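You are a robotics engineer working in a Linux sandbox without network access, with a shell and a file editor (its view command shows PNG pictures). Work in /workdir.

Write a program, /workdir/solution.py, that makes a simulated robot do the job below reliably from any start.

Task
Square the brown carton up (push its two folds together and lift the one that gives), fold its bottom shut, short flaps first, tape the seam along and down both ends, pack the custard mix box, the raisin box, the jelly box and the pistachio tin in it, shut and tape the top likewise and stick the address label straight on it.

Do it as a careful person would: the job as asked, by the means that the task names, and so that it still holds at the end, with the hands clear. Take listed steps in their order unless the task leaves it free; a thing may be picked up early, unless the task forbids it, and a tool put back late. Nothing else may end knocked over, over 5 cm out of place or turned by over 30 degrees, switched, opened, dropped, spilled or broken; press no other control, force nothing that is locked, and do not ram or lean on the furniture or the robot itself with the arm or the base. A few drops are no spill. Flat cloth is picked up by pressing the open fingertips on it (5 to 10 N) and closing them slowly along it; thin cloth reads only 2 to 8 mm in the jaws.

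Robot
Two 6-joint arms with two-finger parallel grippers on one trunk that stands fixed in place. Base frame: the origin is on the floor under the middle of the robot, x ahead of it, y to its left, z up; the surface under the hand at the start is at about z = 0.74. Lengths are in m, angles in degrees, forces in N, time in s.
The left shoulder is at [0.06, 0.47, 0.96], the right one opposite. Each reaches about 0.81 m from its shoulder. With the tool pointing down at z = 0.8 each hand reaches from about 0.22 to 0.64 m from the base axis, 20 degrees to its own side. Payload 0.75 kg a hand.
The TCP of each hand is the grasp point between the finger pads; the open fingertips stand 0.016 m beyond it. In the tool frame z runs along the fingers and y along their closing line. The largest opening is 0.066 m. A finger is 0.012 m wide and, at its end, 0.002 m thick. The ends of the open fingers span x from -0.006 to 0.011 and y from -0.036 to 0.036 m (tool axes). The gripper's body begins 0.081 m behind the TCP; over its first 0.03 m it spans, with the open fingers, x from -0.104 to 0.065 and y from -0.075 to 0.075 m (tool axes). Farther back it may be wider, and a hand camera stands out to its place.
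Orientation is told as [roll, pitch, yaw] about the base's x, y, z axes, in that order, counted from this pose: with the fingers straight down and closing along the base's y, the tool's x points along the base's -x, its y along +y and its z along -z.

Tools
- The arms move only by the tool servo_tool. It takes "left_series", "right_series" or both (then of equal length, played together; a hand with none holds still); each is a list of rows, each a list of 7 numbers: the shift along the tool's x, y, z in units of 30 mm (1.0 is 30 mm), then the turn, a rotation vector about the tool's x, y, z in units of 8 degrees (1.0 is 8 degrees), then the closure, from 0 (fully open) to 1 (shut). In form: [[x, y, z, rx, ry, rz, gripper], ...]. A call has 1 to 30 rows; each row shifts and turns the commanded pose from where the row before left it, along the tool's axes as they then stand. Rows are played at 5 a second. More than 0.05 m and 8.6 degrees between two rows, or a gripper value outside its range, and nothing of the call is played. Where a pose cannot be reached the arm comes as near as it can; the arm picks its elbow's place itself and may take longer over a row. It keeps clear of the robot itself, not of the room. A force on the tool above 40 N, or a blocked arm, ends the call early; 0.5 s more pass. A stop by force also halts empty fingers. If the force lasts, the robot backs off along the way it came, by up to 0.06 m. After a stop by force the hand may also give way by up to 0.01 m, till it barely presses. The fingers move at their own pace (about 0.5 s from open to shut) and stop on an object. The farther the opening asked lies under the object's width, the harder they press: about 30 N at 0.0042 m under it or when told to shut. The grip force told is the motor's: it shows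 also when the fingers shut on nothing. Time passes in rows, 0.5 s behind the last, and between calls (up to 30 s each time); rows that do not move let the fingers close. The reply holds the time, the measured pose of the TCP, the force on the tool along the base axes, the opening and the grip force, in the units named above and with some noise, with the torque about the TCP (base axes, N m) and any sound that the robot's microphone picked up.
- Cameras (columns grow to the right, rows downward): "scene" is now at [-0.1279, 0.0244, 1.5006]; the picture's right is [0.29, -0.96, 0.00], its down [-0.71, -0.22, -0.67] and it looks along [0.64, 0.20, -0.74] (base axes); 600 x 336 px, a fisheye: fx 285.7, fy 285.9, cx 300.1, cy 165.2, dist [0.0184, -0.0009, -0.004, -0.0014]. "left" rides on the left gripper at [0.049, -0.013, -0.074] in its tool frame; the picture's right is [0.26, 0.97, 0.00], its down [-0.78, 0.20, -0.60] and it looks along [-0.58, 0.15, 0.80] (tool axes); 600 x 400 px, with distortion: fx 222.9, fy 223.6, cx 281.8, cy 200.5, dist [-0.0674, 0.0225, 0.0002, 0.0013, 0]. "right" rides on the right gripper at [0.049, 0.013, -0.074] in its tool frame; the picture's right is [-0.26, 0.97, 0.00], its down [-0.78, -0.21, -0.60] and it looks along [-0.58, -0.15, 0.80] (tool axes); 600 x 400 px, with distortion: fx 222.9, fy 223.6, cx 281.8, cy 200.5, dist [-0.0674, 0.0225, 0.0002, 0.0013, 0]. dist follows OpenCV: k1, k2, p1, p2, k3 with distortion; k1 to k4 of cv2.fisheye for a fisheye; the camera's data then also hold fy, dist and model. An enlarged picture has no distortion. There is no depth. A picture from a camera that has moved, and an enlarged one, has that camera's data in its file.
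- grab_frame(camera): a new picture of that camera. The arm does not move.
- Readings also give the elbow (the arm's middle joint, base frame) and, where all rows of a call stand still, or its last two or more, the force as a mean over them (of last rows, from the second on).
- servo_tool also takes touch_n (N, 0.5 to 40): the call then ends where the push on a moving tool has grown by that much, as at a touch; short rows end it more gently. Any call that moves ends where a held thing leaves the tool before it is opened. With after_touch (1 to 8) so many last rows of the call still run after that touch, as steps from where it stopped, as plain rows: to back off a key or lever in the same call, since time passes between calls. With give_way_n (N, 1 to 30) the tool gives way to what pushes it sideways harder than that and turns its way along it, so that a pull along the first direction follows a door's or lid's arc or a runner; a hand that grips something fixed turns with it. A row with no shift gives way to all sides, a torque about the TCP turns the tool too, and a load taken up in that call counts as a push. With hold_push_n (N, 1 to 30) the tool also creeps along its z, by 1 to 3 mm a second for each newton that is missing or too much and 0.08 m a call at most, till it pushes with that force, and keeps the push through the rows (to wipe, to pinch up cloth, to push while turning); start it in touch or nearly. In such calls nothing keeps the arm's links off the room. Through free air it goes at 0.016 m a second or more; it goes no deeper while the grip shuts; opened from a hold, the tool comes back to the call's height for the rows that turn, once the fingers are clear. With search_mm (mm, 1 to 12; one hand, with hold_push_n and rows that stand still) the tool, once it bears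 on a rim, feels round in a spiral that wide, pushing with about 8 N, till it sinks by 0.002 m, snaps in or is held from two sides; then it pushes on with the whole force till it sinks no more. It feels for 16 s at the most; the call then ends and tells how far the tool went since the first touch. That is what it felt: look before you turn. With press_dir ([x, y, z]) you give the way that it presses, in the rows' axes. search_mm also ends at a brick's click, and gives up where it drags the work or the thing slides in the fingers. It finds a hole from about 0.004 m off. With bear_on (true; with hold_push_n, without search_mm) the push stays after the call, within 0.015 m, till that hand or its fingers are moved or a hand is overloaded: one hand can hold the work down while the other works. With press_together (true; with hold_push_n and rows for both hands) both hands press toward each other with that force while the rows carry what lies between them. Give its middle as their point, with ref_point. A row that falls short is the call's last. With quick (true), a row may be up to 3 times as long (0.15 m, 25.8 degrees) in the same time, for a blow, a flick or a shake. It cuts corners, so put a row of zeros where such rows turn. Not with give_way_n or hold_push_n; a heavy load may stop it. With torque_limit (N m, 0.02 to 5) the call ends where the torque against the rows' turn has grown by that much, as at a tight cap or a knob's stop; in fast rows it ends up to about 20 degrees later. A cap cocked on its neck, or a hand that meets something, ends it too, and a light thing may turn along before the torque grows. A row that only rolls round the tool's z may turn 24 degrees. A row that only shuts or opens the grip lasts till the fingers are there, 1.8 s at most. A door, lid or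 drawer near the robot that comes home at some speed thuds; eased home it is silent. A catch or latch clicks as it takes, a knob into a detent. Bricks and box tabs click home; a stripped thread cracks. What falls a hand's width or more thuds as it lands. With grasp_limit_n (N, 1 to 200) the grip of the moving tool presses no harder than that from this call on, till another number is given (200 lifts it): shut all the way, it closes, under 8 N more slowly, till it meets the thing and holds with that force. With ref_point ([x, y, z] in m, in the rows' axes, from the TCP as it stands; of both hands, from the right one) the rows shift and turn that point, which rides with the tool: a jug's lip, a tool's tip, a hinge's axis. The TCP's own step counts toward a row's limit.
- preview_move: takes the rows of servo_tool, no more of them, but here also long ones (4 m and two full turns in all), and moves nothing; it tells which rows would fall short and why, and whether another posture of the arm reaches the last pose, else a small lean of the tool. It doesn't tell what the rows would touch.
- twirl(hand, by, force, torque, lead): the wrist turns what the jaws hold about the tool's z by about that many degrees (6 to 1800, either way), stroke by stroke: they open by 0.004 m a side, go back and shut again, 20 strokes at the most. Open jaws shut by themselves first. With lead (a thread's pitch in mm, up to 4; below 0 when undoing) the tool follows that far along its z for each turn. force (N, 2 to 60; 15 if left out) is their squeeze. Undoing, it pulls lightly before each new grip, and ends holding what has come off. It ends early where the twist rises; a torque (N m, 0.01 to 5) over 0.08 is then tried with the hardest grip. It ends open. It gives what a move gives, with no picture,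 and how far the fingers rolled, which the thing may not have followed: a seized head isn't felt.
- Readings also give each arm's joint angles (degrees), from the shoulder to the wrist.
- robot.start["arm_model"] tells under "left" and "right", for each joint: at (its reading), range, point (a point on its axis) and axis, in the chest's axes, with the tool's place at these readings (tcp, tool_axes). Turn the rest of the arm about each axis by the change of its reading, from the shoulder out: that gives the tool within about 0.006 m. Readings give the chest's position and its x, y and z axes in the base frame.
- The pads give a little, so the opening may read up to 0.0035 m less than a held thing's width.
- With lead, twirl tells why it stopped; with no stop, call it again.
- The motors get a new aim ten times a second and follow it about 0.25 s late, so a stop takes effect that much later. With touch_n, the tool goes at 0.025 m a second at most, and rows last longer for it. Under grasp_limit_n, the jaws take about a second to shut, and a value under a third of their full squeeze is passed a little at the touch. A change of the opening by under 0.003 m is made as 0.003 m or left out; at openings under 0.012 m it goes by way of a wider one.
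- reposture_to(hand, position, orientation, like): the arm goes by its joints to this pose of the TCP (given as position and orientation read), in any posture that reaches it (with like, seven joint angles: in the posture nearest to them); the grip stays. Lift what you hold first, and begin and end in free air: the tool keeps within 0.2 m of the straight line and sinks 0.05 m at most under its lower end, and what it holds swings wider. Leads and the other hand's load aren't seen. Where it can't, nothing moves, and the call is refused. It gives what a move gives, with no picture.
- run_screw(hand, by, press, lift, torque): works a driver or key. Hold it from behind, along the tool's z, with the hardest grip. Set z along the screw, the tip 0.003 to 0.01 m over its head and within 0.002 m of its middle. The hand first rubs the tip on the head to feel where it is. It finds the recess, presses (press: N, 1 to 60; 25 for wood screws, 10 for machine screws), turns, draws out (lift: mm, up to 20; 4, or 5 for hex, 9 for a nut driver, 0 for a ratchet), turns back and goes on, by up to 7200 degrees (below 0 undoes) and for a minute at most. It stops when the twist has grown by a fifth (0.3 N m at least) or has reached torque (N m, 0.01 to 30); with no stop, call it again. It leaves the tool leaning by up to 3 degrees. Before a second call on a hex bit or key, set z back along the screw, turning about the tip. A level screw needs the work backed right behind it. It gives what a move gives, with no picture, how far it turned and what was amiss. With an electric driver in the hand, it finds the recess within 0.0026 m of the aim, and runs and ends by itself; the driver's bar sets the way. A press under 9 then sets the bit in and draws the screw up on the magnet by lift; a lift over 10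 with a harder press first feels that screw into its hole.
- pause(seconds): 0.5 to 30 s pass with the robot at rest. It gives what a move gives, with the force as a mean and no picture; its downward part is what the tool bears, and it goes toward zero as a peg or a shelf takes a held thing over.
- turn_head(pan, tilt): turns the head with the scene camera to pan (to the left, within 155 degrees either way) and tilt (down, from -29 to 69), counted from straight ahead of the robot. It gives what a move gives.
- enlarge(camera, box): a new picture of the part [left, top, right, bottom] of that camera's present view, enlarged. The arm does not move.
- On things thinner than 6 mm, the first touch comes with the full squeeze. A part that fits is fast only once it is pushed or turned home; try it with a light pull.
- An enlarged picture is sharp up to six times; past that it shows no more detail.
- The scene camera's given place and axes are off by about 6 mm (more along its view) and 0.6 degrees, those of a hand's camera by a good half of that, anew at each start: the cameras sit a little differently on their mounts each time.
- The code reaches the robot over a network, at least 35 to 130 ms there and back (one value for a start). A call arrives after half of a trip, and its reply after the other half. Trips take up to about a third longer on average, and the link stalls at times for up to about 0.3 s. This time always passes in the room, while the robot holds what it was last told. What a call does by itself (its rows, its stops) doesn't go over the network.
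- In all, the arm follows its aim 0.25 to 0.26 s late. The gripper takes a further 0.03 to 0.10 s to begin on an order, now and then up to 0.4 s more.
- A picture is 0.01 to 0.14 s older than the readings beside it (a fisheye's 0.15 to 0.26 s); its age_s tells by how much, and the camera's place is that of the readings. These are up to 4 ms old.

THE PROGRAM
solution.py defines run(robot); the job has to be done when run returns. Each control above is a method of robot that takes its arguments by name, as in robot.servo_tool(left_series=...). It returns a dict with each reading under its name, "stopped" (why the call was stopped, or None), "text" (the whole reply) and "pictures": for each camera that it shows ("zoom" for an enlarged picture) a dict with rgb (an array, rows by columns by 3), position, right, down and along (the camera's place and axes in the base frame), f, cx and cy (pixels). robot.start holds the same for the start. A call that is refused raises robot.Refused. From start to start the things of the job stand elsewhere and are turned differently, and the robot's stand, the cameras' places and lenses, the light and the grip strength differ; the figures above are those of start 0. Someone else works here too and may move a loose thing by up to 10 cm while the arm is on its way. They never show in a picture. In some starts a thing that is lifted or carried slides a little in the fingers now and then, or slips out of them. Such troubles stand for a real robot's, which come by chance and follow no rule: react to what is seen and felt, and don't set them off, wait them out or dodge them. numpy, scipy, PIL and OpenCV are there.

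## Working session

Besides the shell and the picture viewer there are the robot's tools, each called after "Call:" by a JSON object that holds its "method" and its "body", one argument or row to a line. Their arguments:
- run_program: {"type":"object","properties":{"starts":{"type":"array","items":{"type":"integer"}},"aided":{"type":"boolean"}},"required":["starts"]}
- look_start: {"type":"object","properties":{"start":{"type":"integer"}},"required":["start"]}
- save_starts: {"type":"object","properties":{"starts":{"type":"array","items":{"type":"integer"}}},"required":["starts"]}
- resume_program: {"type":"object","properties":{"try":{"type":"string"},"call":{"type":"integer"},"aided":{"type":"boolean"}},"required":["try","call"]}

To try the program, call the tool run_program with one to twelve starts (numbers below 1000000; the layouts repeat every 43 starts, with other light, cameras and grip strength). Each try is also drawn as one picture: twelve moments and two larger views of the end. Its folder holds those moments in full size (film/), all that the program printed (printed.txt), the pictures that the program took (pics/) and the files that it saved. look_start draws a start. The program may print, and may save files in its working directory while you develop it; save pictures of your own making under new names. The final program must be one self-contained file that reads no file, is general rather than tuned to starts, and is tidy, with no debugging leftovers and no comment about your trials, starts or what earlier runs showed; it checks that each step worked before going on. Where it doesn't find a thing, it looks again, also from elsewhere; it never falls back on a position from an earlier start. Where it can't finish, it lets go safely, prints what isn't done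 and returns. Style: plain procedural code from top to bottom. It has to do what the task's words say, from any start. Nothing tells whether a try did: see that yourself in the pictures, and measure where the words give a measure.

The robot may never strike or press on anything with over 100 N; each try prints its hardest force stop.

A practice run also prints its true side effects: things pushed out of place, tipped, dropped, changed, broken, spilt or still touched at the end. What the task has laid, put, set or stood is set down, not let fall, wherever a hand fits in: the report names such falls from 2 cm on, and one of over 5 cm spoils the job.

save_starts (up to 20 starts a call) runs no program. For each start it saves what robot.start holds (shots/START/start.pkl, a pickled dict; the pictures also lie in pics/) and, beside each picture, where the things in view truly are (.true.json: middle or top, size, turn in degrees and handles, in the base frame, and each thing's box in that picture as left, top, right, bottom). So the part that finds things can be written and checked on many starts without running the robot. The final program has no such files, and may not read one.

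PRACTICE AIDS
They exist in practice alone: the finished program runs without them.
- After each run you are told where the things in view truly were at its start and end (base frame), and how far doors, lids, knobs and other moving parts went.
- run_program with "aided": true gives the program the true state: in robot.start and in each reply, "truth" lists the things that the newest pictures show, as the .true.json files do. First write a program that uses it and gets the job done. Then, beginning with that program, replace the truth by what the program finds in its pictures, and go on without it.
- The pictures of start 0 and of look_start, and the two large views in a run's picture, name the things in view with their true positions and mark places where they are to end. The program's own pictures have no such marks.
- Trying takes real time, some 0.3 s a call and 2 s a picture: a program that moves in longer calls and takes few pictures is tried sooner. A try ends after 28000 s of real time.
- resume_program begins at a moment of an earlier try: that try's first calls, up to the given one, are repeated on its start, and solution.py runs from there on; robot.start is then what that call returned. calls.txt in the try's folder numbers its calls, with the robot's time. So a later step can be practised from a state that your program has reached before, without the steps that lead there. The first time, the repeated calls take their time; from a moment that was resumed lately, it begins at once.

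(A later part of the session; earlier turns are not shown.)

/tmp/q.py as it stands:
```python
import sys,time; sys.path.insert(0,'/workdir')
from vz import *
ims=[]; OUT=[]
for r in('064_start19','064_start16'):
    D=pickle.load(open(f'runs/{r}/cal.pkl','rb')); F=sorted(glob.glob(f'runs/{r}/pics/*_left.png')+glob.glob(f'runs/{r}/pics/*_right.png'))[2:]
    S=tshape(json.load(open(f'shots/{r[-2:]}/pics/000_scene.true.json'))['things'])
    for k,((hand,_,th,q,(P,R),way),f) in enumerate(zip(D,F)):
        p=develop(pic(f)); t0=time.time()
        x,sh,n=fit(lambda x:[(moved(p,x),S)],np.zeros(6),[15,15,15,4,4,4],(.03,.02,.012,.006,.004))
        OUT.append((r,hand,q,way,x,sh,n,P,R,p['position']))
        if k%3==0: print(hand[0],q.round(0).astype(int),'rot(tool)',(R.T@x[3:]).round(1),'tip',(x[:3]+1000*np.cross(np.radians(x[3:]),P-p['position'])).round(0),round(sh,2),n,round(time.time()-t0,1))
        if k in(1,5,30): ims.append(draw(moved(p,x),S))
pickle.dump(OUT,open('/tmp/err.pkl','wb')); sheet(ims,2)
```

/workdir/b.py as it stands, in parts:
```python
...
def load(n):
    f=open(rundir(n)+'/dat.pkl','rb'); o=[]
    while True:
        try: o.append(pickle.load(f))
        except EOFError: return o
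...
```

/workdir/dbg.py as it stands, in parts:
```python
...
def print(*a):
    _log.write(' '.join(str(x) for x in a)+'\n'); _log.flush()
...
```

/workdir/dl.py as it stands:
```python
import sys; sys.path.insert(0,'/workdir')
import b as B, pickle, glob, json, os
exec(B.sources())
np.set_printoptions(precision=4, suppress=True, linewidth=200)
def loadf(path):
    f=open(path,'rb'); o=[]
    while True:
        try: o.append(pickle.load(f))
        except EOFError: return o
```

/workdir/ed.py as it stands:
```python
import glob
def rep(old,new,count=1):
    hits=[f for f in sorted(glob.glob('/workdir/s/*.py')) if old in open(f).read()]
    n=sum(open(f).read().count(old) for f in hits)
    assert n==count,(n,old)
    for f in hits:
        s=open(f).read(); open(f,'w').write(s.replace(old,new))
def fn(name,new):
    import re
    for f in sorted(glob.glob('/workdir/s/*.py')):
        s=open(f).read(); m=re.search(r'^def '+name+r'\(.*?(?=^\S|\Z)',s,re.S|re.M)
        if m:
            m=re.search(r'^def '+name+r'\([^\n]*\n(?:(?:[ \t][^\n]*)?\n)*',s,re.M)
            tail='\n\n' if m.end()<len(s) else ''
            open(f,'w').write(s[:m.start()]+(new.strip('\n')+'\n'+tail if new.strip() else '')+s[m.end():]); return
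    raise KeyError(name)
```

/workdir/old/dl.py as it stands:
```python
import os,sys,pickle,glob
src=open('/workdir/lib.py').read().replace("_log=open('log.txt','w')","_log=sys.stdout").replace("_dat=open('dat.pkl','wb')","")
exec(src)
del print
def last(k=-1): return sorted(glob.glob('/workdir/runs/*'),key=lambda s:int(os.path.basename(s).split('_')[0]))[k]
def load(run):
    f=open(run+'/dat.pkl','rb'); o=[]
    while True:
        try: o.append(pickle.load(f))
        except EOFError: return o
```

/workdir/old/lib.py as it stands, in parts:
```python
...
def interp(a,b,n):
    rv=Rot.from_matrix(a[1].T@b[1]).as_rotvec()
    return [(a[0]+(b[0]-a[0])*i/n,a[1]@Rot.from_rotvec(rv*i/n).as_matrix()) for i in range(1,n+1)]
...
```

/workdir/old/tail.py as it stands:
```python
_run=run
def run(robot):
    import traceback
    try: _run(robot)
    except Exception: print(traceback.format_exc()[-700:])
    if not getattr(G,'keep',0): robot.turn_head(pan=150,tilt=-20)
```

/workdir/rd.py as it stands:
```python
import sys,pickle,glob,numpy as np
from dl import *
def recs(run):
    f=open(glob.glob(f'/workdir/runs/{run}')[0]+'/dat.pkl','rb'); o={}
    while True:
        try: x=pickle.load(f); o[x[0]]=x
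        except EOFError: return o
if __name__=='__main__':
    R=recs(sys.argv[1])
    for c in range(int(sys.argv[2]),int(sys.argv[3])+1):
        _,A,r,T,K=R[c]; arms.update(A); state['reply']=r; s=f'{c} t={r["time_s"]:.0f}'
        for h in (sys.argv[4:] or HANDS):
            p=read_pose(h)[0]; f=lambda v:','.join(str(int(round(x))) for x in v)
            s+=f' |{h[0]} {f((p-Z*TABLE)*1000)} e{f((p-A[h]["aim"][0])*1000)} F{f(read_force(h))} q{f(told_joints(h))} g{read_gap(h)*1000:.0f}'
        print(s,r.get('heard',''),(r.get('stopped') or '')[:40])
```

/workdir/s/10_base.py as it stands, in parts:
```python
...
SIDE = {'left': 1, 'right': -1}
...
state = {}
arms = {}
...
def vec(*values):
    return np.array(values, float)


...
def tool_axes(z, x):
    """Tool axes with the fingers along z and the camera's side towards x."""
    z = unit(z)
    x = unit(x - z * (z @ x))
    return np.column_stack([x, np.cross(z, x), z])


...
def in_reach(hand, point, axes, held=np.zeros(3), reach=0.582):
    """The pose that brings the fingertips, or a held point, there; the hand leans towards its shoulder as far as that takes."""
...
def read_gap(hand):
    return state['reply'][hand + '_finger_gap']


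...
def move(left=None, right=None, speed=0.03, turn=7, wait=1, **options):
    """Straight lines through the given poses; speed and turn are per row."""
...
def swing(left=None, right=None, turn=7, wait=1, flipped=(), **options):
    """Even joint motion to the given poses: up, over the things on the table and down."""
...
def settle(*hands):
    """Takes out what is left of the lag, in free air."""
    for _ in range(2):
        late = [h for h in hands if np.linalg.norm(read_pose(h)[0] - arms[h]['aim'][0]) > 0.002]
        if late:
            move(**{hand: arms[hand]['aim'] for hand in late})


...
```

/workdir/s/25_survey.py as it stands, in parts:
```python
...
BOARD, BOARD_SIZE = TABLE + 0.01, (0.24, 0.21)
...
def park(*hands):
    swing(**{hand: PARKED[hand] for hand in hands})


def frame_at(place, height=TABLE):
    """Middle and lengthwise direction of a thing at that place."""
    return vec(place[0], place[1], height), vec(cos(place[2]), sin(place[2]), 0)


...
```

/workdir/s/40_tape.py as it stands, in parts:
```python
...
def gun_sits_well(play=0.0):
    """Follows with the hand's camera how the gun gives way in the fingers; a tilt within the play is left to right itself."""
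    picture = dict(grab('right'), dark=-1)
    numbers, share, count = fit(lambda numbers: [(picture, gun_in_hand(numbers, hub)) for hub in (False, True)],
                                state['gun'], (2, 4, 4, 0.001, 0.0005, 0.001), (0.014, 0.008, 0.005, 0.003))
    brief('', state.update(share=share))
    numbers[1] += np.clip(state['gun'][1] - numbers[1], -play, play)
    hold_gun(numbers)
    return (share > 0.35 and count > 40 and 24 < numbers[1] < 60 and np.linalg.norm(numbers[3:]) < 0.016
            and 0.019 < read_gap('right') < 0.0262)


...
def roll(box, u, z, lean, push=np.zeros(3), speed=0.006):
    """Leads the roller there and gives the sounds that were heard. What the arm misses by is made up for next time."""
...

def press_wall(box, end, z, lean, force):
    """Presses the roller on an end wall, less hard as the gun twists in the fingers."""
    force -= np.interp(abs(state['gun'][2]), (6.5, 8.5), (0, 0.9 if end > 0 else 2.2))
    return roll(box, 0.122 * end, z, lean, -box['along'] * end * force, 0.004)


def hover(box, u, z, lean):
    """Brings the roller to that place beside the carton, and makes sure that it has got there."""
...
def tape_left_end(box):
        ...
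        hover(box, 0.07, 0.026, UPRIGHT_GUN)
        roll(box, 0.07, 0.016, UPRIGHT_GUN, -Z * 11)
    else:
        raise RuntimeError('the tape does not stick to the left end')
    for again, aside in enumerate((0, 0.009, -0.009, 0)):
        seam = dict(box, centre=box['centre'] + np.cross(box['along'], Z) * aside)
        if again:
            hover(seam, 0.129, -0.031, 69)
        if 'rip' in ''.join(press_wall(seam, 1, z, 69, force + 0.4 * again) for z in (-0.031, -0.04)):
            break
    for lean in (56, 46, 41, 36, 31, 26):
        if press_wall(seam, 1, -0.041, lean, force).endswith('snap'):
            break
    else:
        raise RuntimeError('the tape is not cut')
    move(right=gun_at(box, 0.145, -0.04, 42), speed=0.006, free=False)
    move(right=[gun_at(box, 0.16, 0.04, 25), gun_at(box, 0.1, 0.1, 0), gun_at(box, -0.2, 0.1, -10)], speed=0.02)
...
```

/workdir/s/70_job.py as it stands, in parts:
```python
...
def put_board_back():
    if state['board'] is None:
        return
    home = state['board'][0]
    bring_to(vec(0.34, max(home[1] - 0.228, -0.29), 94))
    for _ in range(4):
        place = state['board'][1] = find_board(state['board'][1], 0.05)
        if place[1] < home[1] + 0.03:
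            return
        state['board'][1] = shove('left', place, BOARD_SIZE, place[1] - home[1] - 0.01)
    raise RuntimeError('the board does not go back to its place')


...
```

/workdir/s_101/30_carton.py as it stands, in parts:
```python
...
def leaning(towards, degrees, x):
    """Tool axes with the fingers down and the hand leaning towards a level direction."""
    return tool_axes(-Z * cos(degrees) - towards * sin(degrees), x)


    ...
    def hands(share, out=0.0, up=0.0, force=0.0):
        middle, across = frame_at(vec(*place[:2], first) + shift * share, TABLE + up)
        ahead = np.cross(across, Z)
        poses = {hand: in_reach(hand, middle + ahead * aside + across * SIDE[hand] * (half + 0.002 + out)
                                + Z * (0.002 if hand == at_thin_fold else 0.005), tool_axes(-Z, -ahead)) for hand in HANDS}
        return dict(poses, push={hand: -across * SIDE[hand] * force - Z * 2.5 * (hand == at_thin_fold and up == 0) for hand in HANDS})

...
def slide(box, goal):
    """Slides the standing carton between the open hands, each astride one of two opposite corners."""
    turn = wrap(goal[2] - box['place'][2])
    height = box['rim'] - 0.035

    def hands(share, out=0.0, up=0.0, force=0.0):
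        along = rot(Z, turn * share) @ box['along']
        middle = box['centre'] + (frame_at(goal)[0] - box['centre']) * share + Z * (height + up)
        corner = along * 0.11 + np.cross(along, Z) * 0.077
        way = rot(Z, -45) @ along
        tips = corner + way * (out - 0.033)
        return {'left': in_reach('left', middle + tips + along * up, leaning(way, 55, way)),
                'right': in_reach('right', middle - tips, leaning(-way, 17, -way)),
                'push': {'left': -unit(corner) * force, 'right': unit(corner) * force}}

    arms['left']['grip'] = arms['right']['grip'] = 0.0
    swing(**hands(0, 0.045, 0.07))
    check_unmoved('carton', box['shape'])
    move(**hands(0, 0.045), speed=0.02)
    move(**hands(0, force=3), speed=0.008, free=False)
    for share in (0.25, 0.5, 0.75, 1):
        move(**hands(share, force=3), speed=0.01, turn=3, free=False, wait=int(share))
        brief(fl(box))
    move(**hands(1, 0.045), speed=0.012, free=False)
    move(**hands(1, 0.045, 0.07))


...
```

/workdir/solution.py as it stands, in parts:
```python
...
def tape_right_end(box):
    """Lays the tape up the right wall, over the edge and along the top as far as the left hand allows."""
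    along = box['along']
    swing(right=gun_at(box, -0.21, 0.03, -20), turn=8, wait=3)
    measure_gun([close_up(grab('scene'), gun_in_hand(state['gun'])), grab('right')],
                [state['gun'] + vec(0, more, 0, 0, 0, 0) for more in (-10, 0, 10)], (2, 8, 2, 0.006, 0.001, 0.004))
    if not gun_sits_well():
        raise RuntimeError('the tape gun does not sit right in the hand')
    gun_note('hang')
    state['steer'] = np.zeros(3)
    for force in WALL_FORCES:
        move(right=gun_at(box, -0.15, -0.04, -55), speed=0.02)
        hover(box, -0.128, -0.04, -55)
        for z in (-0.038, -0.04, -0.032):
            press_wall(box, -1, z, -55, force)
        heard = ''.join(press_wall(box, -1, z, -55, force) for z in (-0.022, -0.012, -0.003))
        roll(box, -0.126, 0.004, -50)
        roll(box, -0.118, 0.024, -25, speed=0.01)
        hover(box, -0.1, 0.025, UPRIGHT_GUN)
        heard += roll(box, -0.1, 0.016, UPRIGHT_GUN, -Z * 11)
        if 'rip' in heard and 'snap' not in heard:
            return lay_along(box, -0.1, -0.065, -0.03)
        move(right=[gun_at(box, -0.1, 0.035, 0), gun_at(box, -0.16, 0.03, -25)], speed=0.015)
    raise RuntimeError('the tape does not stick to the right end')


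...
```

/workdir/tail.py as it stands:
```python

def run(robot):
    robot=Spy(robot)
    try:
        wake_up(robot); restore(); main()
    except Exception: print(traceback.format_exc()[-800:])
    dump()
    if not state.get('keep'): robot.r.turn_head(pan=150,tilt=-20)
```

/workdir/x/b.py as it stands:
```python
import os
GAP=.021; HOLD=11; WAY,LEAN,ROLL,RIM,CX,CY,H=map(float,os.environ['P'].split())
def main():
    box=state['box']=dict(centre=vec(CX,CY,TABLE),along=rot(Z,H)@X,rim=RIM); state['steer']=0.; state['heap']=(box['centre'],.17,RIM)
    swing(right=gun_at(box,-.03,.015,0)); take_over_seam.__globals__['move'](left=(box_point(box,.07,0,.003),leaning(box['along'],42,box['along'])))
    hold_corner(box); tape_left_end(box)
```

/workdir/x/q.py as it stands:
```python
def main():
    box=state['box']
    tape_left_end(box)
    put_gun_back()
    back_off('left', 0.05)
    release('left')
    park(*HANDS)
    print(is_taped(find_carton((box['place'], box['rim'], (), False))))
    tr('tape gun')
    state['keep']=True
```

```bash
cd /workdir && cat > /tmp/e.py <<'EOF'
from ed import *
fn('press_wall','''
def press_wall(box, end, z, lean, force):
    """Presses the roller on an end wall, less hard as the gun twists in the fingers."""
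    eased = 4.4 if lean > 60 else 3.1
    force = np.interp(abs(state['gun'][2]), (6.5, 8.5, 13, 16), (force, eased, eased, eased - 0.8))
    return roll(box, 0.122 * end, z, lean, -box['along'] * end * force, 0.004)
''')
rep("if 'rip' in ''.join(press_wall(seam, 1, z, 69, force + 0.4 * again) for z in (-0.031, -0.04)):",
    "if any('rip' in press_wall(seam, 1, z, 69, force + 0.4 * again) for z in (-0.031, -0.04)):")
rep("0.019 < read_gap('right') < 0.0262","0.019 < read_gap('right') < 0.027")
rep("""        tips = corner + way * (out - 0.033)
        return {'left': in_reach('left', middle + tips + along * up, leaning(way, 55, way)),""",
"""        tips = corner + way * (out - 0.033)
        return {'left': in_reach('left', middle + tips + way * out + along * up, leaning(way, 55, way)),""")
rep("swing(**hands(0, 0.045, 0.07))","swing(**hands(0, 0.023, 0.07))")
rep("move(**hands(0, 0.045), speed=0.02)","move(**hands(0, 0.023), speed=0.02)")
rep("move(**hands(1, 0.045), speed=0.012, free=False)","move(**hands(1, 0.023), speed=0.012, free=False)")
rep("move(**hands(1, 0.045, 0.07))","move(**hands(1, 0.023, 0.07))")
EOF
PYTHONPATH=.:$PYTHONPATH python3 /tmp/e.py && echo "def main(): stages(11)" > x/q.py && ./b.py k,q 110_start2 711
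```

```text
resume 110_start2 711
```

Call:
{"method": "resume_program", "body": {
  "try": "110_start2",
  "call": 711,
  "aided": true
}}

```text
start 2: the program ran to its end; ended at 1388 s after 129 calls; force stops 1, the hardest at 43 N; side effects: none; picture: runs/111_start2/film.png
truly, at the start (base frame, m): custard mix box middle [0.329, -0.092, 0.771], turned -97.0 degrees; brown carton inside top [0.38, -0.312, 0.818], turned -97.0 degrees; raisin box middle [0.436, -0.116, 0.765], turned -97.0 degrees; jelly box middle [0.457, 0.002, 0.764], turned -13.0 degrees; pistachio tin middle [0.351, 0.031, 0.771], turned -100.0 degrees; address label middle [0.648, -0.159, 0.815], turned -89.0 degrees; brown carton back bottom flap middle [0.317, -0.455, 0.751], turned to 0.0 degrees (shut 90.0, open 0.0); brown carton front bottom flap middle [0.336, -0.306, 0.742], turned to 0.0 degrees (shut 90.0, open 0.0); brown carton left bottom flap middle [0.344, -0.277, 0.748], turned to 0.0 degrees (shut 90.0, open 0.0); brown carton back wall middle [0.408, -0.466, 0.751], turned to 178.0 degrees (shut 90.0, open 0.0); brown carton left wall middle [0.43, -0.288, 0.748], turned to 2.0 degrees (shut 90.0, open 0.0); brown carton back top flap middle [0.498, -0.478, 0.751], turned to 0.0 degrees (shut 90.0, open 0.0); brown carton left top flap middle [0.517, -0.299, 0.748], turned to 0.0 degrees (shut 90.0, open 0.0); brown carton front top flap middle [0.517, -0.329, 0.742], turned to 0.0 degrees (shut 90.0, open 0.0)
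truly, at the end (base frame, m): brown carton middle [0.418, -0.275, 0.795], turned -85.0 degrees; address label middle [0.308, -0.281, 0.85], turned 5.0 degrees; brown carton right wall middle [0.351, -0.388, 0.795], turned to 90.1 degrees (shut 90.0, open 0.0); brown carton right top flap middle [0.348, -0.35, 0.844], turned to 89.8 degrees (shut 90.0, open 0.0); red tape gun middle [0.522, -0.774, 0.769], turned 25.0 degrees; brown carton back top flap middle [0.303, -0.285, 0.848], turned to 90.2 degrees (shut 90.0, open 0.0); brown carton front top flap middle [0.38, -0.279, 0.848], turned to 90.2 degrees (shut 90.0, open 0.0); brown carton back wall middle [0.265, -0.288, 0.795], turned to 89.9 degrees (shut 90.0, open 0.0); brown carton back bottom flap middle [0.303, -0.285, 0.742], turned to 90.0 degrees (shut 90.0, open 0.0)
truly, parts that move: brown carton back bottom flap turns from 90 (shut) to 0 (open) degrees: 0 at the start, -12.1 to 90.3 on the way, 90 at the end; brown carton front bottom flap turns from 90 (shut) to 0 (open) degrees: 0 at the start, -2.2 to 90.3 on the way, 90 at the end; brown carton left bottom flap turns from 90 (shut) to 0 (open) degrees: 0 at the start, 0 to 105.6 on the way, 89.7 at the end; brown carton back wall turns from 90 (shut) to 0 (open) degrees: 178 at the start, 45 to 178 on the way, 89.9 at the end; brown carton left wall turns from 90 (shut) to 0 (open) degrees: 2 at the start, 2 to 135 on the way, 90.1 at the end; brown carton back top flap turns from 90 (shut) to 0 (open) degrees: 0 at the start, -50.5 to 90.3 on the way, 90.2 at the end; brown carton left top flap turns from 90 (shut) to 0 (open) degrees: 0 at the start, -6.3 to 105.7 on the way, 89.8 at the end; brown carton front top flap turns from 90 (shut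) to 0 (open) degrees: 0 at the start, -49.8 to 90.3 on the way, 90.2 at the end
```

```bash
cd /workdir && cut -c1-220 runs/111_start2/log.txt | tail -60
```

```text
== 11 take the label [0] t=1191.6
[2] seen 1 scene 596,-162 [1.] 0.99 72
[4] seen 2 scene 370,-223 [117.7  -2.1] 0.81 151
  lies [-0.1  0.1] 0.77 123
[10] l=90 r=90 f=90 b=90 w=90.1 c=348,-210,748 -66 |l 370,-110,73 e0,-1,1 F-4,6,2 |r 335,-311,73 e0,-2,1 F4,-2,-3
[11] l=90 r=90 f=90 b=90 w=90.1 c=331,-196,748 -71 |l 363,-98,74 e0,-1,2 F-5,8,2 |r 309,-295,73 e2,-2,1 F4,0,-3
[12] l=90 r=90 f=90 b=90 w=90.1 c=314,-183,748 -76 |l 355,-88,73 e0,-2,1 F-5,7,2 |r 282,-278,73 e3,-3,1 F3,-1,-1
[13] l=90 r=90 f=90 b=90 w=90.1 c=295,-169,748 -82 |l 346,-78,73 e-2,-2,1 F-5,8,2 |r 254,-260,74 e1,-3,2 F1,1,-3
[18] seen 3 scene 299,-168 [98.5 -1.4] 0.79 101
[20] seen 4 scene 299,-167 [98.6 -1.6] 0.79 101
[22] seen 5 scene 299,-168 [98.5 -1.4] 0.80 102
[22] stands l=90 r=90 f=90 b=90 w=90.1 c=294,-169,748 -81 |l 329,497,268 e-1,-3,8 F4,0,0 |r 307,-640,256 e7,0,-4 F-3,2,-1
  lies [0.6 0.1] 0.98 55
  lies [8.6 0. ] 0.61 14
== 12 stick the label on [33] t=1233.6
[35] seen 6 scene 299,-167 [98.6 -1.5] 0.87 82
  lies [-0.  -0.1] 0.84 84
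[44] seen 7 scene 272,-212 [97.7 24.  28.7] 1.00 84
slip [-0.0018 -0.0014  0.8021]
[77] seen 8 scene 299,-167 [99.4 -1.5] 0.79 101
[79] seen 9 scene 257,-114 [-80.8] 1.00 86
LAB uvz=5,-34,110 yaw=-0 tilt=0 z=[0.85, 0.85] c=294,-169
== 13 leave the board in its place [79] t=1316.9
[81] seen 10 scene 299,-167 [99.4 -1.5] 0.79 101
  lies [-0. -0.] 0.79 99
[87] l=90 r=90 f=90 b=90 w=90.1 c=306,-194,748 -78 |l 350,-100,72 e0,2,0 F-5,10,2 |r 271,-288,74 e2,1,2 F2,-1,-4
[88] l=90 r=90 f=90 b=90 w=90.1 c=318,-224,748 -80 |l 363,-128,71 e0,2,-1 F-3,9,2 |r 280,-316,75 e3,-1,3 F2,-1,-4
[89] l=90 r=90 f=90 b=90 w=90.1 c=333,-253,748 -83 |l 378,-155,67 e3,5,-5 F-5,13,2 |r 290,-343,75 e6,-1,3 F3,-3,-4
[90] l=90 r=90 f=90 b=90 w=90.1 c=347,-283,748 -86 |l 395,-181,67 e8,7,-5 F0,9,1 |r 298,-371,75 e6,-2,3 F2,-5,-2
[95] seen 11 scene 346,-281 [94.6 -1.6] 0.80 148
[97] seen 12 scene 346,-281 [94.6 -1.7] 0.80 148
[99] seen 13 scene 346,-281 [94.6 -1.6] 0.80 148
[99] stands l=90 r=90 f=90 b=90 w=90.1 c=342,-282,748 -85 |l 331,499,270 e1,-1,10 F4,0,1 |r 307,-637,257 e7,3,-3 F-3,2,-2
board [ 0.4331  0.1167 81.    ]
STOP 105 stopped in row 10 (left hand): the force on the tool passed its limit at 43 N (the readings are from after the
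TROUBLE [105] leave the board in its place: a move was stopped in row 10 (left hand): the force on the tool passed its limit at 43 N (the readings are from after the stop); the commanded pose is now the measured one play
[118] seen 14 scene 346,-281 [94.6 -1.6] 0.80 147
[118] stands l=90 r=90 f=90 b=90 w=90.1 c=342,-282,748 -85
board [ 0.4331  0.1106 81.    ]
board [ 0.4156 -0.0325 81.    ]
== END [129] t=1387.9
```

View /workdir/runs/111_start2/film.png

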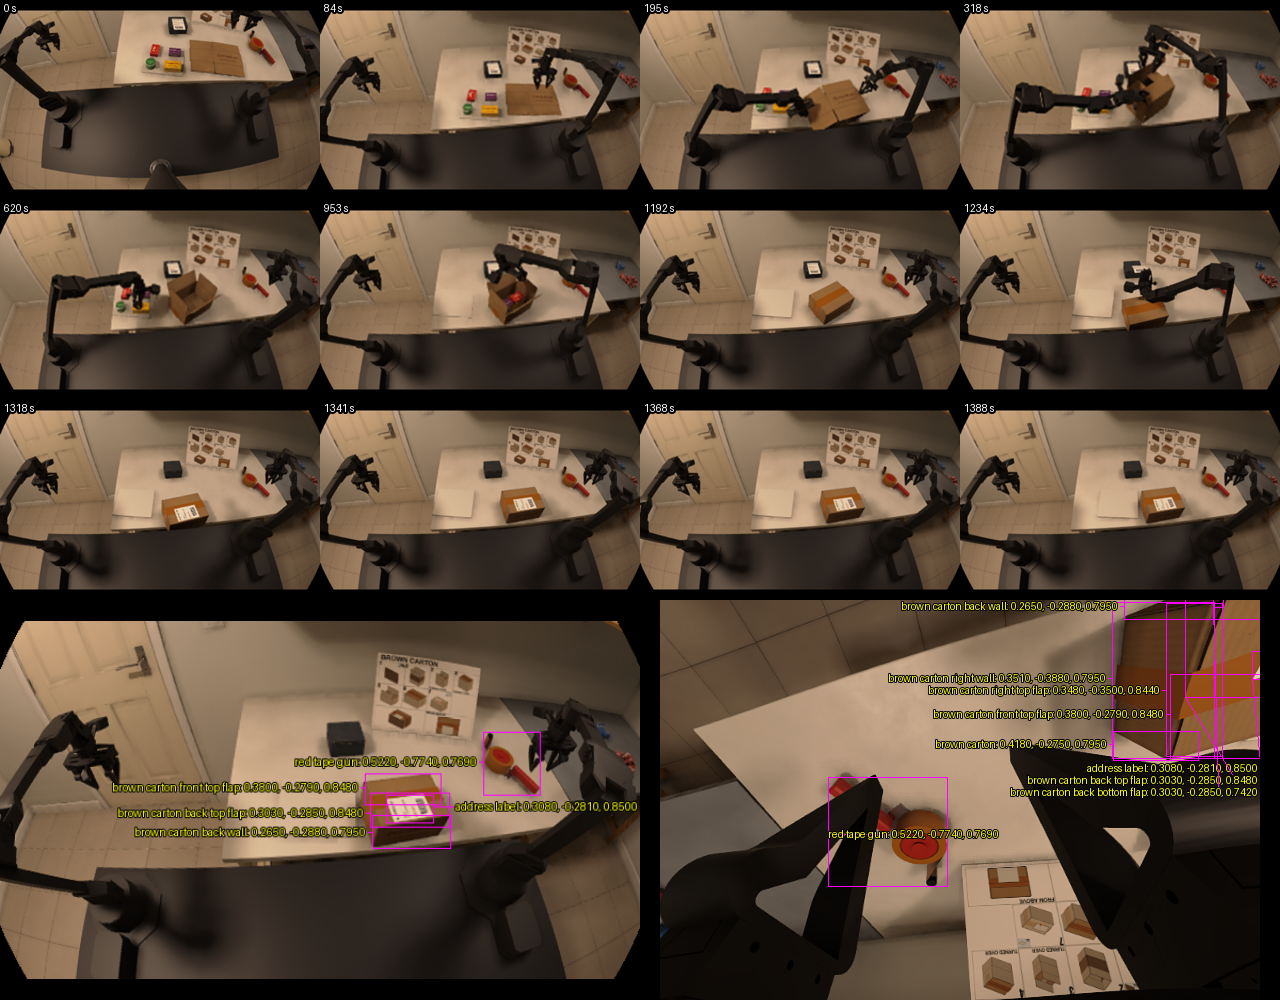

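```bash
cd /workdir && python3 rd.py 111_start2 101 107 left; python3 rd.py 111_start2 121 127 left; python3 - <<'EOF'
import b,numpy as np
d=b.load('111_start2')[-1]; print(d[4]['edge'], d[4]['board'])
EOF
ls runs/111_start2/pics | tail -12 | tr '\n' ' '
```

```text
0.26 [array([ 4.05627121e-01, -5.04539223e-02,  8.10000000e+01]), array([ 4.15550353e-01, -3.24844436e-02,  8.10000000e+01])]
885_scene.json 885_scene.png 886_zoom.json 886_zoom.png 887_scene.json 887_scene.png 888_zoom.json 888_zoom.png 896_scene.json 896_scene.png 897_zoom.json 897_zoom.png Traceback (most recent call last):
  File "/workdir/rd.py", line 14, in <module>
    s+=f' |{h[0]} {f((p-Z*TABLE)*1000)} e{f((p-A[h]["aim"][0])*1000)} F{f(read_force(h))} q{f(told_joints(h))} g{read_gap(h)*1000:.0f}'
                                                                          ^^^^^^^^^^
NameError: name 'read_force' is not defined. Did you mean: 'read_pose'?
Traceback (most recent call last):
  File "/workdir/rd.py", line 14, in <module>
    s+=f' |{h[0]} {f((p-Z*TABLE)*1000)} e{f((p-A[h]["aim"][0])*1000)} F{f(read_force(h))} q{f(told_joints(h))} g{read_gap(h)*1000:.0f}'
                                                                          ^^^^^^^^^^
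NameError: name 'read_force' is not defined. Did you mean: 'read_pose'?
```

```bash
cd /workdir && sed -i 's/f(read_force(h))/f(np.array(state["reply"][h+"_force"]))/' rd.py && python3 rd.py 111_start2 101 107 left; python3 rd.py 111_start2 121 127 left; ls runs/111_start2/pics | grep png | tail -14 | tr '\n' ' '
```

```text
101 t=1341 |l 331,499,270 e1,-1,10 F4,0,1 q-7,-17,114,2,84,-8 g66  
102 t=1346 |l 455,258,106 e0,1,-4 F-4,2,1 q27,26,92,2,65,-72 g66  
103 t=1348 |l 455,257,19 e0,0,-1 F0,-2,2 q27,35,96,2,52,-72 g66  
104 t=1350 |l 452,258,1 e-3,1,-1 F2,0,1 q28,37,96,2,50,-72 g66  
105 t=1352 |l 456,251,-2 e0,0,0 F2,-2,5 q28,41,90,0,56,-61 g66  stopped in row 10 (left hand): the force
106 t=1353 |l 456,251,-2 e0,0,0 F2,-1,2 q28,40,90,0,56,-61 g66  
107 t=1354 |l 456,251,-2 e0,0,0 F3,-2,2 q28,40,90,0,56,-61 g66  
121 t=1372 |l 448,246,103 e-7,-5,-7 F-4,2,0 q29,27,91,1,67,-70 g66  
122 t=1374 |l 454,251,19 e-1,0,-1 F1,-1,1 q28,36,95,1,52,-71 g66  
123 t=1375 |l 453,252,0 e-2,1,-2 F-1,0,4 q28,38,95,2,50,-71 g66  
124 t=1381 |l 432,87,1 e3,5,-1 F-5,7,5 q45,52,67,2,65,-53 g66  
125 t=1382 |l 431,101,1 e0,0,-5 F4,-5,-3 q44,50,71,2,63,-55 g66  
126 t=1384 |l 431,101,106 e0,0,-4 F1,-1,-2 q44,40,66,2,77,-55 g66  
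127 t=1388 |l 329,498,264 e-1,-2,4 F4,0,0 q-7,-17,115,2,83,-8 g66  
862_scene.png 863_zoom.png 864_scene.png 865_zoom.png 866_scene.png 867_zoom.png 868_scene.png 869_zoom.png 885_scene.png 886_zoom.png 887_scene.png 888_zoom.png 896_scene.png 897_zoom.png 
```

```bash
cd /workdir && cat > /tmp/e.py <<'EOF'
from ed import *
fn('shove','''
def shove(hand, place, size, distance, level=0.0):
    """Pushes a flat thing towards the other hand, with both open fingertips at its edge. Gives where it should be then.

    The fingertips glide on the table, or at the given level over it.
    """
    quarters = int(np.round((90 - place[2]) / 90))
    middle, way = frame_at(place + vec(0, 0, 90 * quarters + 90 + 90 * SIDE[hand]))

    def tips(travel, up=0.002 + level):
        return {hand: in_reach(hand, middle + way * (travel - size[quarters % 2] / 2 - 0.006) + Z * up, tool_axes(-Z, -way))}

    arms[hand]['grip'] = 0.0
    swing(**tips(-0.016, 0.11))
    move(**tips(-0.016, 0.02), speed=0.015)
    settle(hand)
    for travel in (-0.016, distance + 0.004):
        move(**tips(travel), speed=0.008, free=False, push={hand: -Z * 2 * (level == 0)})
    move(**tips(distance - 0.015, 0.008), speed=0.008, free=False)
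    move(**tips(distance - 0.015, 0.11), speed=0.02)
    park(hand)
    return place + vec(*way[:2], 0) * distance
''')
rep("shove('left', place, BOARD_SIZE, place[1] - home[1] - 0.01)","shove('left', place, BOARD_SIZE, place[1] - home[1] - 0.01, 0.004)")
EOF
PYTHONPATH=.:$PYTHONPATH python3 /tmp/e.py && echo "def main(): stages(13)" > x/q.py && ./b.py k,q 111_start2 99
```

```text
resume 111_start2 810
```

```bash
cd /workdir && echo "def main(): stages(11)" > x/q.py && ./b.py k,q 110_start2 711
```

```text
resume 110_start2 711
```

Call:
{"method": "resume_program", "body": {
  "try": "110_start2",
  "call": 711,
  "aided": true
}}

```text
start 2: the program ran to its end; ended at 1367 s after 114 calls; force stops 0; side effects: none; picture: runs/112_start2/film.png
truly, at the start (base frame, m): custard mix box middle [0.329, -0.092, 0.771], turned -97.0 degrees; brown carton inside top [0.38, -0.312, 0.818], turned -97.0 degrees; raisin box middle [0.436, -0.116, 0.765], turned -97.0 degrees; jelly box middle [0.457, 0.002, 0.764], turned -13.0 degrees; pistachio tin middle [0.351, 0.031, 0.771], turned -100.0 degrees; address label middle [0.648, -0.159, 0.815], turned -89.0 degrees; brown carton back bottom flap middle [0.317, -0.455, 0.751], turned to 0.0 degrees (shut 90.0, open 0.0); brown carton front bottom flap middle [0.336, -0.306, 0.742], turned to 0.0 degrees (shut 90.0, open 0.0); brown carton left bottom flap middle [0.344, -0.277, 0.748], turned to 0.0 degrees (shut 90.0, open 0.0); brown carton back wall middle [0.408, -0.466, 0.751], turned to 178.0 degrees (shut 90.0, open 0.0); brown carton left wall middle [0.43, -0.288, 0.748], turned to 2.0 degrees (shut 90.0, open 0.0); brown carton back top flap middle [0.498, -0.478, 0.751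], turned to 0.0 degrees (shut 90.0, open 0.0); brown carton left top flap middle [0.517, -0.299, 0.748], turned to 0.0 degrees (shut 90.0, open 0.0); brown carton front top flap middle [0.517, -0.329, 0.742], turned to 0.0 degrees (shut 90.0, open 0.0)
truly, at the end (base frame, m): brown carton middle [0.418, -0.275, 0.795], turned -86.0 degrees; address label middle [0.306, -0.28, 0.85], turned 4.0 degrees; brown carton right wall middle [0.349, -0.387, 0.795], turned to 90.1 degrees (shut 90.0, open 0.0); brown carton right top flap middle [0.346, -0.349, 0.844], turned to 89.8 degrees (shut 90.0, open 0.0); red tape gun middle [0.522, -0.774, 0.769], turned 25.0 degrees; brown carton back top flap middle [0.302, -0.284, 0.848], turned to 90.2 degrees (shut 90.0, open 0.0); brown carton front top flap middle [0.379, -0.278, 0.848], turned to 90.2 degrees (shut 90.0, open 0.0); brown carton back wall middle [0.264, -0.286, 0.795], turned to 89.9 degrees (shut 90.0, open 0.0)
truly, parts that move: brown carton back bottom flap turns from 90 (shut) to 0 (open) degrees: 0 at the start, 0 to 90 on the way, 90 at the end; brown carton front bottom flap turns from 90 (shut) to 0 (open) degrees: 0 at the start, 0 to 0 on the way, 0 at the end; brown carton left bottom flap turns from 90 (shut) to 0 (open) degrees: 0 at the start, 0 to 89.7 on the way, 89.7 at the end; brown carton back wall turns from 90 (shut) to 0 (open) degrees: 178 at the start, 89.9 to 178 on the way, 89.9 at the end; brown carton left wall turns from 90 (shut) to 0 (open) degrees: 2 at the start, 2 to 90.1 on the way, 90.1 at the end; brown carton back top flap turns from 90 (shut) to 0 (open) degrees: 0 at the start, 0 to 90.2 on the way, 90.2 at the end; brown carton left top flap turns from 90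 (shut) to 0 (open) degrees: 0 at the start, 0 to 89.9 on the way, 89.8 at the end; brown carton front top flap turns from 90 (shut) to 0 (open) degrees: 0 at the start, 0 to 90.2 on the way, 90.2 at the end
```

```bash
cd /workdir; grep -E "^board|STOP|TROUBLE|END|LAB" runs/112_start2/log.txt | cut -c1-150; python3 rd.py 112_start2 101 108 left
```

```text
LAB uvz=96,-68,110 yaw=-18 tilt=0 z=[0.85, 0.85] c=366,-224
board [ 0.4331  0.1167 81.    ]
board [ 0.4146 -0.0324 81.    ]
== END [114] t=1366.4
101 t=1343 |l 329,499,266 e-1,-1,6 F4,0,0 q-7,-17,115,2,83,-8 g66  
102 t=1343 |l 329,499,266 e-1,-1,6 F4,0,0 q-7,-17,115,2,83,-8 g66  
103 t=1343 |l 329,499,266 e-1,-1,6 F4,0,0 q-7,-17,115,2,83,-8 g66  
104 t=1349 |l 454,258,109 e-1,1,-1 F-4,2,0 q27,26,92,2,66,-72 g66  
105 t=1351 |l 455,257,18 e-1,0,-2 F1,-1,2 q28,35,96,2,52,-72 g66  
106 t=1352 |l 454,258,18 e-2,1,-2 F4,-2,-4 q27,35,96,2,52,-72 g66  
107 t=1352 |l 456,257,21 e0,0,1 F0,0,-2 q28,35,95,2,52,-72 g66  
108 t=1354 |l 456,256,7 e1,-1,1 F0,0,2 q28,37,95,2,50,-72 g66  
```

```bash
cd /workdir && cat clean.py head.txt && ./clean.py && wc -l solution.py && grep -n "print(\|brief\|seen(\|gun_note\|TR\[\|CALL" solution.py
```

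```text
#!/usr/bin/env python3
"""clean.py: the final solution.py, without the logging"""
import re,b,ast,builtins
head=open('/workdir/head.txt').read()
out=[]
for line in b.sources().split('\n'):
    t=line.strip()
    if t.startswith("print(f'TROUBLE"): line=line[:len(line)-len(t)]+"print(f'Trouble while trying to {name}: {trouble}')"
    elif re.match(r"print\('(Not done|Done)",t): pass
    elif re.match(r"(LAST\.clear\(\); )?(brief|print|seen|gun_note)\(|for p in pictures: seen",t): continue
    out.append(line)
src=head+re.sub(r'\n{4,}','\n\n\n','\n'.join(out)).rstrip()+'\n'
tree=ast.parse(src); known=set(dir(builtins)); used={}
for n in ast.walk(tree):
    if isinstance(n,ast.FunctionDef): known.add(n.name)
    elif isinstance(n,ast.arg): known.add(n.arg)
    elif isinstance(n,ast.alias): known.add(n.asname or n.name)
    elif isinstance(n,ast.ExceptHandler) and n.name: known.add(n.name)
    elif isinstance(n,ast.Name):
        if isinstance(n.ctx,ast.Store): known.add(n.id)
        else: used[n.id]=used.get(n.id,0)+1
print('unknown',set(used)-known)
for f in tree.body:
    if isinstance(f,ast.FunctionDef):
        if f.name not in used and f.name!='run': print('unused function',f.name)
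        ld={n.id for n in ast.walk(f) if isinstance(n,ast.Name) and isinstance(n.ctx,ast.Load)}
        st={n.id for n in ast.walk(f) if isinstance(n,ast.Name) and isinstance(n.ctx,ast.Store)}|{n.arg for n in ast.walk(f) if isinstance(n,ast.arg)}
        if st-ld-{'_'}: print('unused in',f.name,st-ld-{'_'})
    elif isinstance(f,ast.Assign):
        for n in ast.walk(f):
            if isinstance(n,ast.Name) and isinstance(n.ctx,ast.Store) and n.id not in used and n.id.isupper(): print('unused',n.id)
open('/workdir/solution.py','w').write(src); print(len(src.split('\n')),'lines, longest',max(map(len,src.split('\n'))))
"""Squares a flat carton up, shuts and tapes its bottom, packs it, shuts and tapes its top and labels it.

Things are found by fitting their outlines to the pictures. The list STEPS at the end gives the order of the work;
each step checks its result, and is begun anew where it has gone wrong.
"""
unknown set()
unused in tape_right_end {'along'}
2109 lines, longest 151
2108 solution.py
2052:        print(f'Trouble while trying to {name}: {trouble}')
2106:            print('Not done:', '; '.join(name for name, *_ in STEPS[number:]))
2108:    print('Done: the carton is packed, taped and labelled.')
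```

```bash
cd /workdir && cat > /tmp/e.py <<'EOF'
from ed import *
rep("""as far as the left hand allows.\"\"\"
    along = box['along']
""","""as far as the left hand allows.\"\"\"
""")
EOF
PYTHONPATH=.:$PYTHONPATH python3 /tmp/e.py && ./clean.py && mkdir -p keep && cp solution.py keep/clean_a.py
```

```text
unknown set()
2108 lines, longest 151
```

Call:
{"method": "run_program", "body": {
  "starts": [64,65,66,67,68,69,70,86,89,90,92,94],
  "aided": false
}}

```text
start 64: the program ran to its end; ended at 1295 s after 760 calls; force stops 0; side effects: none; picture: runs/113_start64/film.png
truly, at the start (base frame, m): custard mix box middle [0.338, 0.045, 0.771], turned -87.0 degrees; brown carton inside top [0.431, -0.151, 0.818], turned -117.0 degrees; raisin box middle [0.448, 0.04, 0.765], turned -87.0 degrees; jelly box middle [0.448, 0.16, 0.764], turned -3.0 degrees; pistachio tin middle [0.338, 0.17, 0.771], turned -90.0 degrees; address label middle [0.638, 0.056, 0.815], turned -72.0 degrees; brown carton back bottom flap middle [0.324, -0.266, 0.751], turned to 0.0 degrees (shut 90.0, open 0.0); brown carton front bottom flap middle [0.391, -0.131, 0.742], turned to 0.0 degrees (shut 90.0, open 0.0); brown carton left bottom flap middle [0.408, -0.106, 0.748], turned to 0.0 degrees (shut 90.0, open 0.0); brown carton back wall middle [0.406, -0.306, 0.751], turned to 178.0 degrees (shut 90.0, open 0.0); brown carton left wall middle [0.487, -0.145, 0.748], turned to 2.0 degrees (shut 90.0, open 0.0); brown carton back top flap middle [0.488, -0.347, 0.751], turned to 0.0 degrees (shut 90.0, open 0.0); brown carton left top flap middle [0.565, -0.184, 0.748], turned to 0.0 degrees (shut 90.0, open 0.0); brown carton front top flap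 middle [0.555, -0.213, 0.742], turned to 0.0 degrees (shut 90.0, open 0.0); goods board middle [0.398, 0.1, 0.745], turned -90.0 degrees; carton leaflet middle [0.756, -0.327, 0.873], turned -88.0 degrees
truly, at the end (base frame, m): brown carton middle [0.435, -0.172, 0.795], turned -57.0 degrees; raisin box middle [0.344, -0.18, 0.805], turned -55.0 degrees; address label middle [0.339, -0.228, 0.85], turned 33.0 degrees; red tape gun middle [0.462, -0.601, 0.769], turned -5.0 degrees; brown carton right top flap middle [0.408, -0.272, 0.844], turned to 89.9 degrees (shut 90.0, open 0.0); brown carton right wall middle [0.429, -0.304, 0.795], turned to 89.9 degrees (shut 90.0, open 0.0); brown carton back top flap middle [0.338, -0.235, 0.848], turned to 90.2 degrees (shut 90.0, open 0.0); brown carton back wall middle [0.306, -0.256, 0.795], turned to 90.1 degrees (shut 90.0, open 0.0)
truly, parts that move: brown carton back bottom flap turns from 90 (shut) to 0 (open) degrees: 0 at the start, -12.4 to 90.3 on the way, 90 at the end; brown carton front bottom flap turns from 90 (shut) to 0 (open) degrees: 0 at the start, -3.8 to 90.3 on the way, 90 at the end; brown carton left bottom flap turns from 90 (shut) to 0 (open) degrees: 0 at the start, 0 to 106 on the way, 89.7 at the end; brown carton back wall turns from 90 (shut) to 0 (open) degrees: 178 at the start, 45.1 to 178 on the way, 90.1 at the end; brown carton left wall turns from 90 (shut) to 0 (open) degrees: 2 at the start, 2 to 134.9 on the way, 89.9 at the end; brown carton back top flap turns from 90 (shut) to 0 (open) degrees: 0 at the start, -50.4 to 90.3 on the way, 90.2 at the end; brown carton left top flap turns from 90 (shut) to 0 (open) degrees: 0 at the start, 0 to 103.9 on the way, 89.9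 at the end; brown carton front top flap turns from 90 (shut) to 0 (open) degrees: 0 at the start, -53.7 to 90.3 on the way, 90.2 at the end
Done: the carton is packed, taped and labelled.

start 65: the program ran to its end; ended at 1224 s after 736 calls; force stops 0; side effects: none; picture: runs/113_start65/film.png
truly, at the start (base frame, m): brown carton middle [0.417, -0.053, 0.742], turned -71.0 degrees; custard mix box middle [0.332, 0.155, 0.771], turned -68.0 degrees; brown carton inside top [0.373, -0.069, 0.818], turned -71.0 degrees; raisin box middle [0.437, 0.187, 0.765], turned -68.0 degrees; jelly box middle [0.397, 0.3, 0.764], turned 16.0 degrees; pistachio tin middle [0.29, 0.273, 0.771], turned -71.0 degrees; address label middle [0.579, 0.136, 0.815], turned -80.0 degrees; brown carton left bottom flap middle [0.325, -0.054, 0.748], turned to 0.0 degrees (shut 90.0, open 0.0); brown carton front bottom flap middle [0.331, -0.084, 0.742], turned to 0.0 degrees (shut 90.0, open 0.0); brown carton left wall middle [0.407, -0.025, 0.748], turned to 2.0 degrees (shut 90.0, open 0.0); goods board middle [0.37, 0.227, 0.745], turned -71.0 degrees; brown carton left top flap middle [0.49, 0.004, 0.748], turned to 0.0 degrees (shut 90.0, open 0.0); brown carton back bottom flap middle [0.38, -0.225, 0.751], turned to 0.0 degrees (shut 90.0, open 0.0); brown carton front top flap middle [0.503, -0.023, 0.742], turned to 0.0 degrees (shut 90.0, open 0.0); brown carton back wall middle [0.467, -0.195, 0.751], turned to 178.0 degrees (shut 90.0, open 0.0); brown carton back top flap middle [0.553, -0.165, 0.751], turned to -0.0 degrees (shut 90.0, open 0.0)
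truly, at the end (base frame, m): brown carton middle [0.442, -0.168, 0.795], turned -61.0 degrees; raisin box middle [0.354, -0.167, 0.805], turned 120.0 degrees; address label middle [0.35, -0.223, 0.85], turned -150.0 degrees; red tape gun middle [0.49, -0.512, 0.769], turned 5.0 degrees; goods board middle [0.37, 0.227, 0.745], turned -71.0 degrees; brown carton right top flap middle [0.408, -0.266, 0.844], turned to 89.9 degrees (shut 90.0, open 0.0); brown carton right wall middle [0.427, -0.299, 0.795], turned to 89.2 degrees (shut 90.0, open 0.0); brown carton back top flap middle [0.342, -0.226, 0.848], turned to 90.2 degrees (shut 90.0, open 0.0); brown carton back wall middle [0.309, -0.245, 0.795], turned to 90.8 degrees (shut 90.0, open 0.0)
truly, parts that move: brown carton left bottom flap turns from 90 (shut) to 0 (open) degrees: 0 at the start, 0 to 103.5 on the way, 89.7 at the end; brown carton front bottom flap turns from 90 (shut) to 0 (open) degrees: 0 at the start, -4.7 to 90.3 on the way, 90 at the end; brown carton left wall turns from 90 (shut) to 0 (open) degrees: 2 at the start, 2 to 133.9 on the way, 89.2 at the end; brown carton left top flap turns from 90 (shut) to 0 (open) degrees: 0 at the start, -11.7 to 105.5 on the way, 89.9 at the end; brown carton back bottom flap turns from 90 (shut) to 0 (open) degrees: 0 at the start, -10.4 to 90.3 on the way, 90 at the end; brown carton front top flap turns from 90 (shut) to 0 (open) degrees: 0 at the start, -26.5 to 90.3 on the way, 90.2 at the end; brown carton back wall turns from 90 (shut) to 0 (open) degrees: 178 at the start, 46.1 to 178 on the way, 90.8 at the end; brown carton back top flap turns from 90 (shut) to 0 (open) degrees: -0 at the start, -53.1 to 90.3 on the way, 90.2 at the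 end
Done: the carton is packed, taped and labelled.

start 66: the program ran to its end; ended at 1232 s after 736 calls; force stops 0; side effects: none; picture: runs/113_start66/film.png
truly, at the start (base frame, m): brown carton middle [0.455, -0.062, 0.742], turned -76.0 degrees; custard mix box middle [0.388, 0.145, 0.771], turned -87.0 degrees; brown carton inside top [0.41, -0.074, 0.818], turned -76.0 degrees; raisin box middle [0.498, 0.14, 0.765], turned -87.0 degrees; jelly box middle [0.498, 0.26, 0.764], turned -3.0 degrees; pistachio tin middle [0.388, 0.27, 0.771], turned -90.0 degrees; address label middle [0.653, 0.174, 0.815], turned -70.0 degrees; brown carton left bottom flap middle [0.363, -0.054, 0.748], turned to 0.0 degrees (shut 90.0, open 0.0); brown carton front bottom flap middle [0.367, -0.084, 0.742], turned to 0.0 degrees (shut 90.0, open 0.0); brown carton left wall middle [0.448, -0.033, 0.748], turned to 2.0 degrees (shut 90.0, open 0.0); brown carton back bottom flap middle [0.403, -0.23, 0.751], turned to 0.0 degrees (shut 90.0, open 0.0); brown carton back wall middle [0.492, -0.207, 0.751], turned to 178.0 degrees (shut 90.0, open 0.0); brown carton left top flap middle [0.532, -0.011, 0.748], turned to 0.0 degrees (shut 90.0, open 0.0); brown carton front top flap middle [0.544, -0.04, 0.742], turned to 0.0 degrees (shut 90.0, open 0.0); brown carton back top flap middle [0.581, -0.185, 0.751], turned to 0.0 degrees (shut 90.0, open 0.0); goods board middle [0.448, 0.2, 0.745], turned -90.0 degrees
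truly, at the end (base frame, m): brown carton middle [0.429, -0.185, 0.795], turned -59.0 degrees; raisin box middle [0.343, -0.186, 0.805], turned 121.0 degrees; address label middle [0.336, -0.241, 0.85], turned -149.0 degrees; red tape gun middle [0.514, -0.505, 0.769], turned 13.0 degrees; brown carton right top flap middle [0.399, -0.283, 0.844], turned to 89.9 degrees (shut 90.0, open 0.0); brown carton right wall middle [0.418, -0.316, 0.795], turned to 89.6 degrees (shut 90.0, open 0.0); goods board middle [0.448, 0.2, 0.745], turned -90.0 degrees; brown carton back top flap middle [0.331, -0.244, 0.848], turned to 90.2 degrees (shut 90.0, open 0.0); brown carton back wall middle [0.298, -0.264, 0.795], turned to 90.4 degrees (shut 90.0, open 0.0)
truly, parts that move: brown carton left bottom flap turns from 90 (shut) to 0 (open) degrees: 0 at the start, 0 to 105.5 on the way, 89.7 at the end; brown carton front bottom flap turns from 90 (shut) to 0 (open) degrees: 0 at the start, -4.1 to 90.3 on the way, 90 at the end; brown carton left wall turns from 90 (shut) to 0 (open) degrees: 2 at the start, 2 to 135 on the way, 89.6 at the end; brown carton back bottom flap turns from 90 (shut) to 0 (open) degrees: 0 at the start, -11.8 to 90.3 on the way, 90 at the end; brown carton back wall turns from 90 (shut) to 0 (open) degrees: 178 at the start, 45 to 178 on the way, 90.4 at the end; brown carton left top flap turns from 90 (shut) to 0 (open) degrees: 0 at the start, -5.6 to 104.9 on the way, 89.9 at the end; brown carton front top flap turns from 90 (shut) to 0 (open) degrees: 0 at the start, -39.1 to 90.4 on the way, 90.2 at the end; brown carton back top flap turns from 90 (shut) to 0 (open) degrees: 0 at the start, -48.8 to 90.3 on the way, 90.2 at the end
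Done: the carton is packed, taped and labelled.

start 67: the program ran to its end; ended at 1450 s after 876 calls; force stops 0; side effects: none; picture: runs/113_start67/film.png
truly, at the start (base frame, m): brown carton middle [0.369, -0.078, 0.742], turned -76.0 degrees; custard mix box middle [0.406, 0.117, 0.771], turned -12.0 degrees; brown carton inside top [0.323, -0.089, 0.818], turned -76.0 degrees; raisin box middle [0.439, 0.222, 0.765], turned -12.0 degrees; jelly box middle [0.323, 0.253, 0.764], turned 72.0 degrees; pistachio tin middle [0.285, 0.149, 0.771], turned -15.0 degrees; address label middle [0.609, 0.084, 0.815], turned -95.0 degrees; brown carton left bottom flap middle [0.276, -0.069, 0.748], turned to 0.0 degrees (shut 90.0, open 0.0); brown carton front bottom flap middle [0.28, -0.099, 0.742], turned to 0.0 degrees (shut 90.0, open 0.0); goods board middle [0.368, 0.189, 0.745], turned -15.0 degrees; brown carton left wall middle [0.361, -0.048, 0.748], turned to 2.0 degrees (shut 90.0, open 0.0); brown carton left top flap middle [0.446, -0.028, 0.748], turned to 0.0 degrees (shut 90.0, open 0.0); brown carton back bottom flap middle [0.315, -0.245, 0.751], turned to 0.0 degrees (shut 90.0, open 0.0); brown carton front top flap middle [0.457, -0.056, 0.742], turned to 0.0 degrees (shut 90.0, open 0.0); brown carton back wall middle [0.404, -0.223, 0.751], turned to 178.0 degrees (shut 90.0, open 0.0); brown carton back top flap middle [0.493, -0.202, 0.751], turned to 0.0 degrees (shut 90.0, open 0.0)
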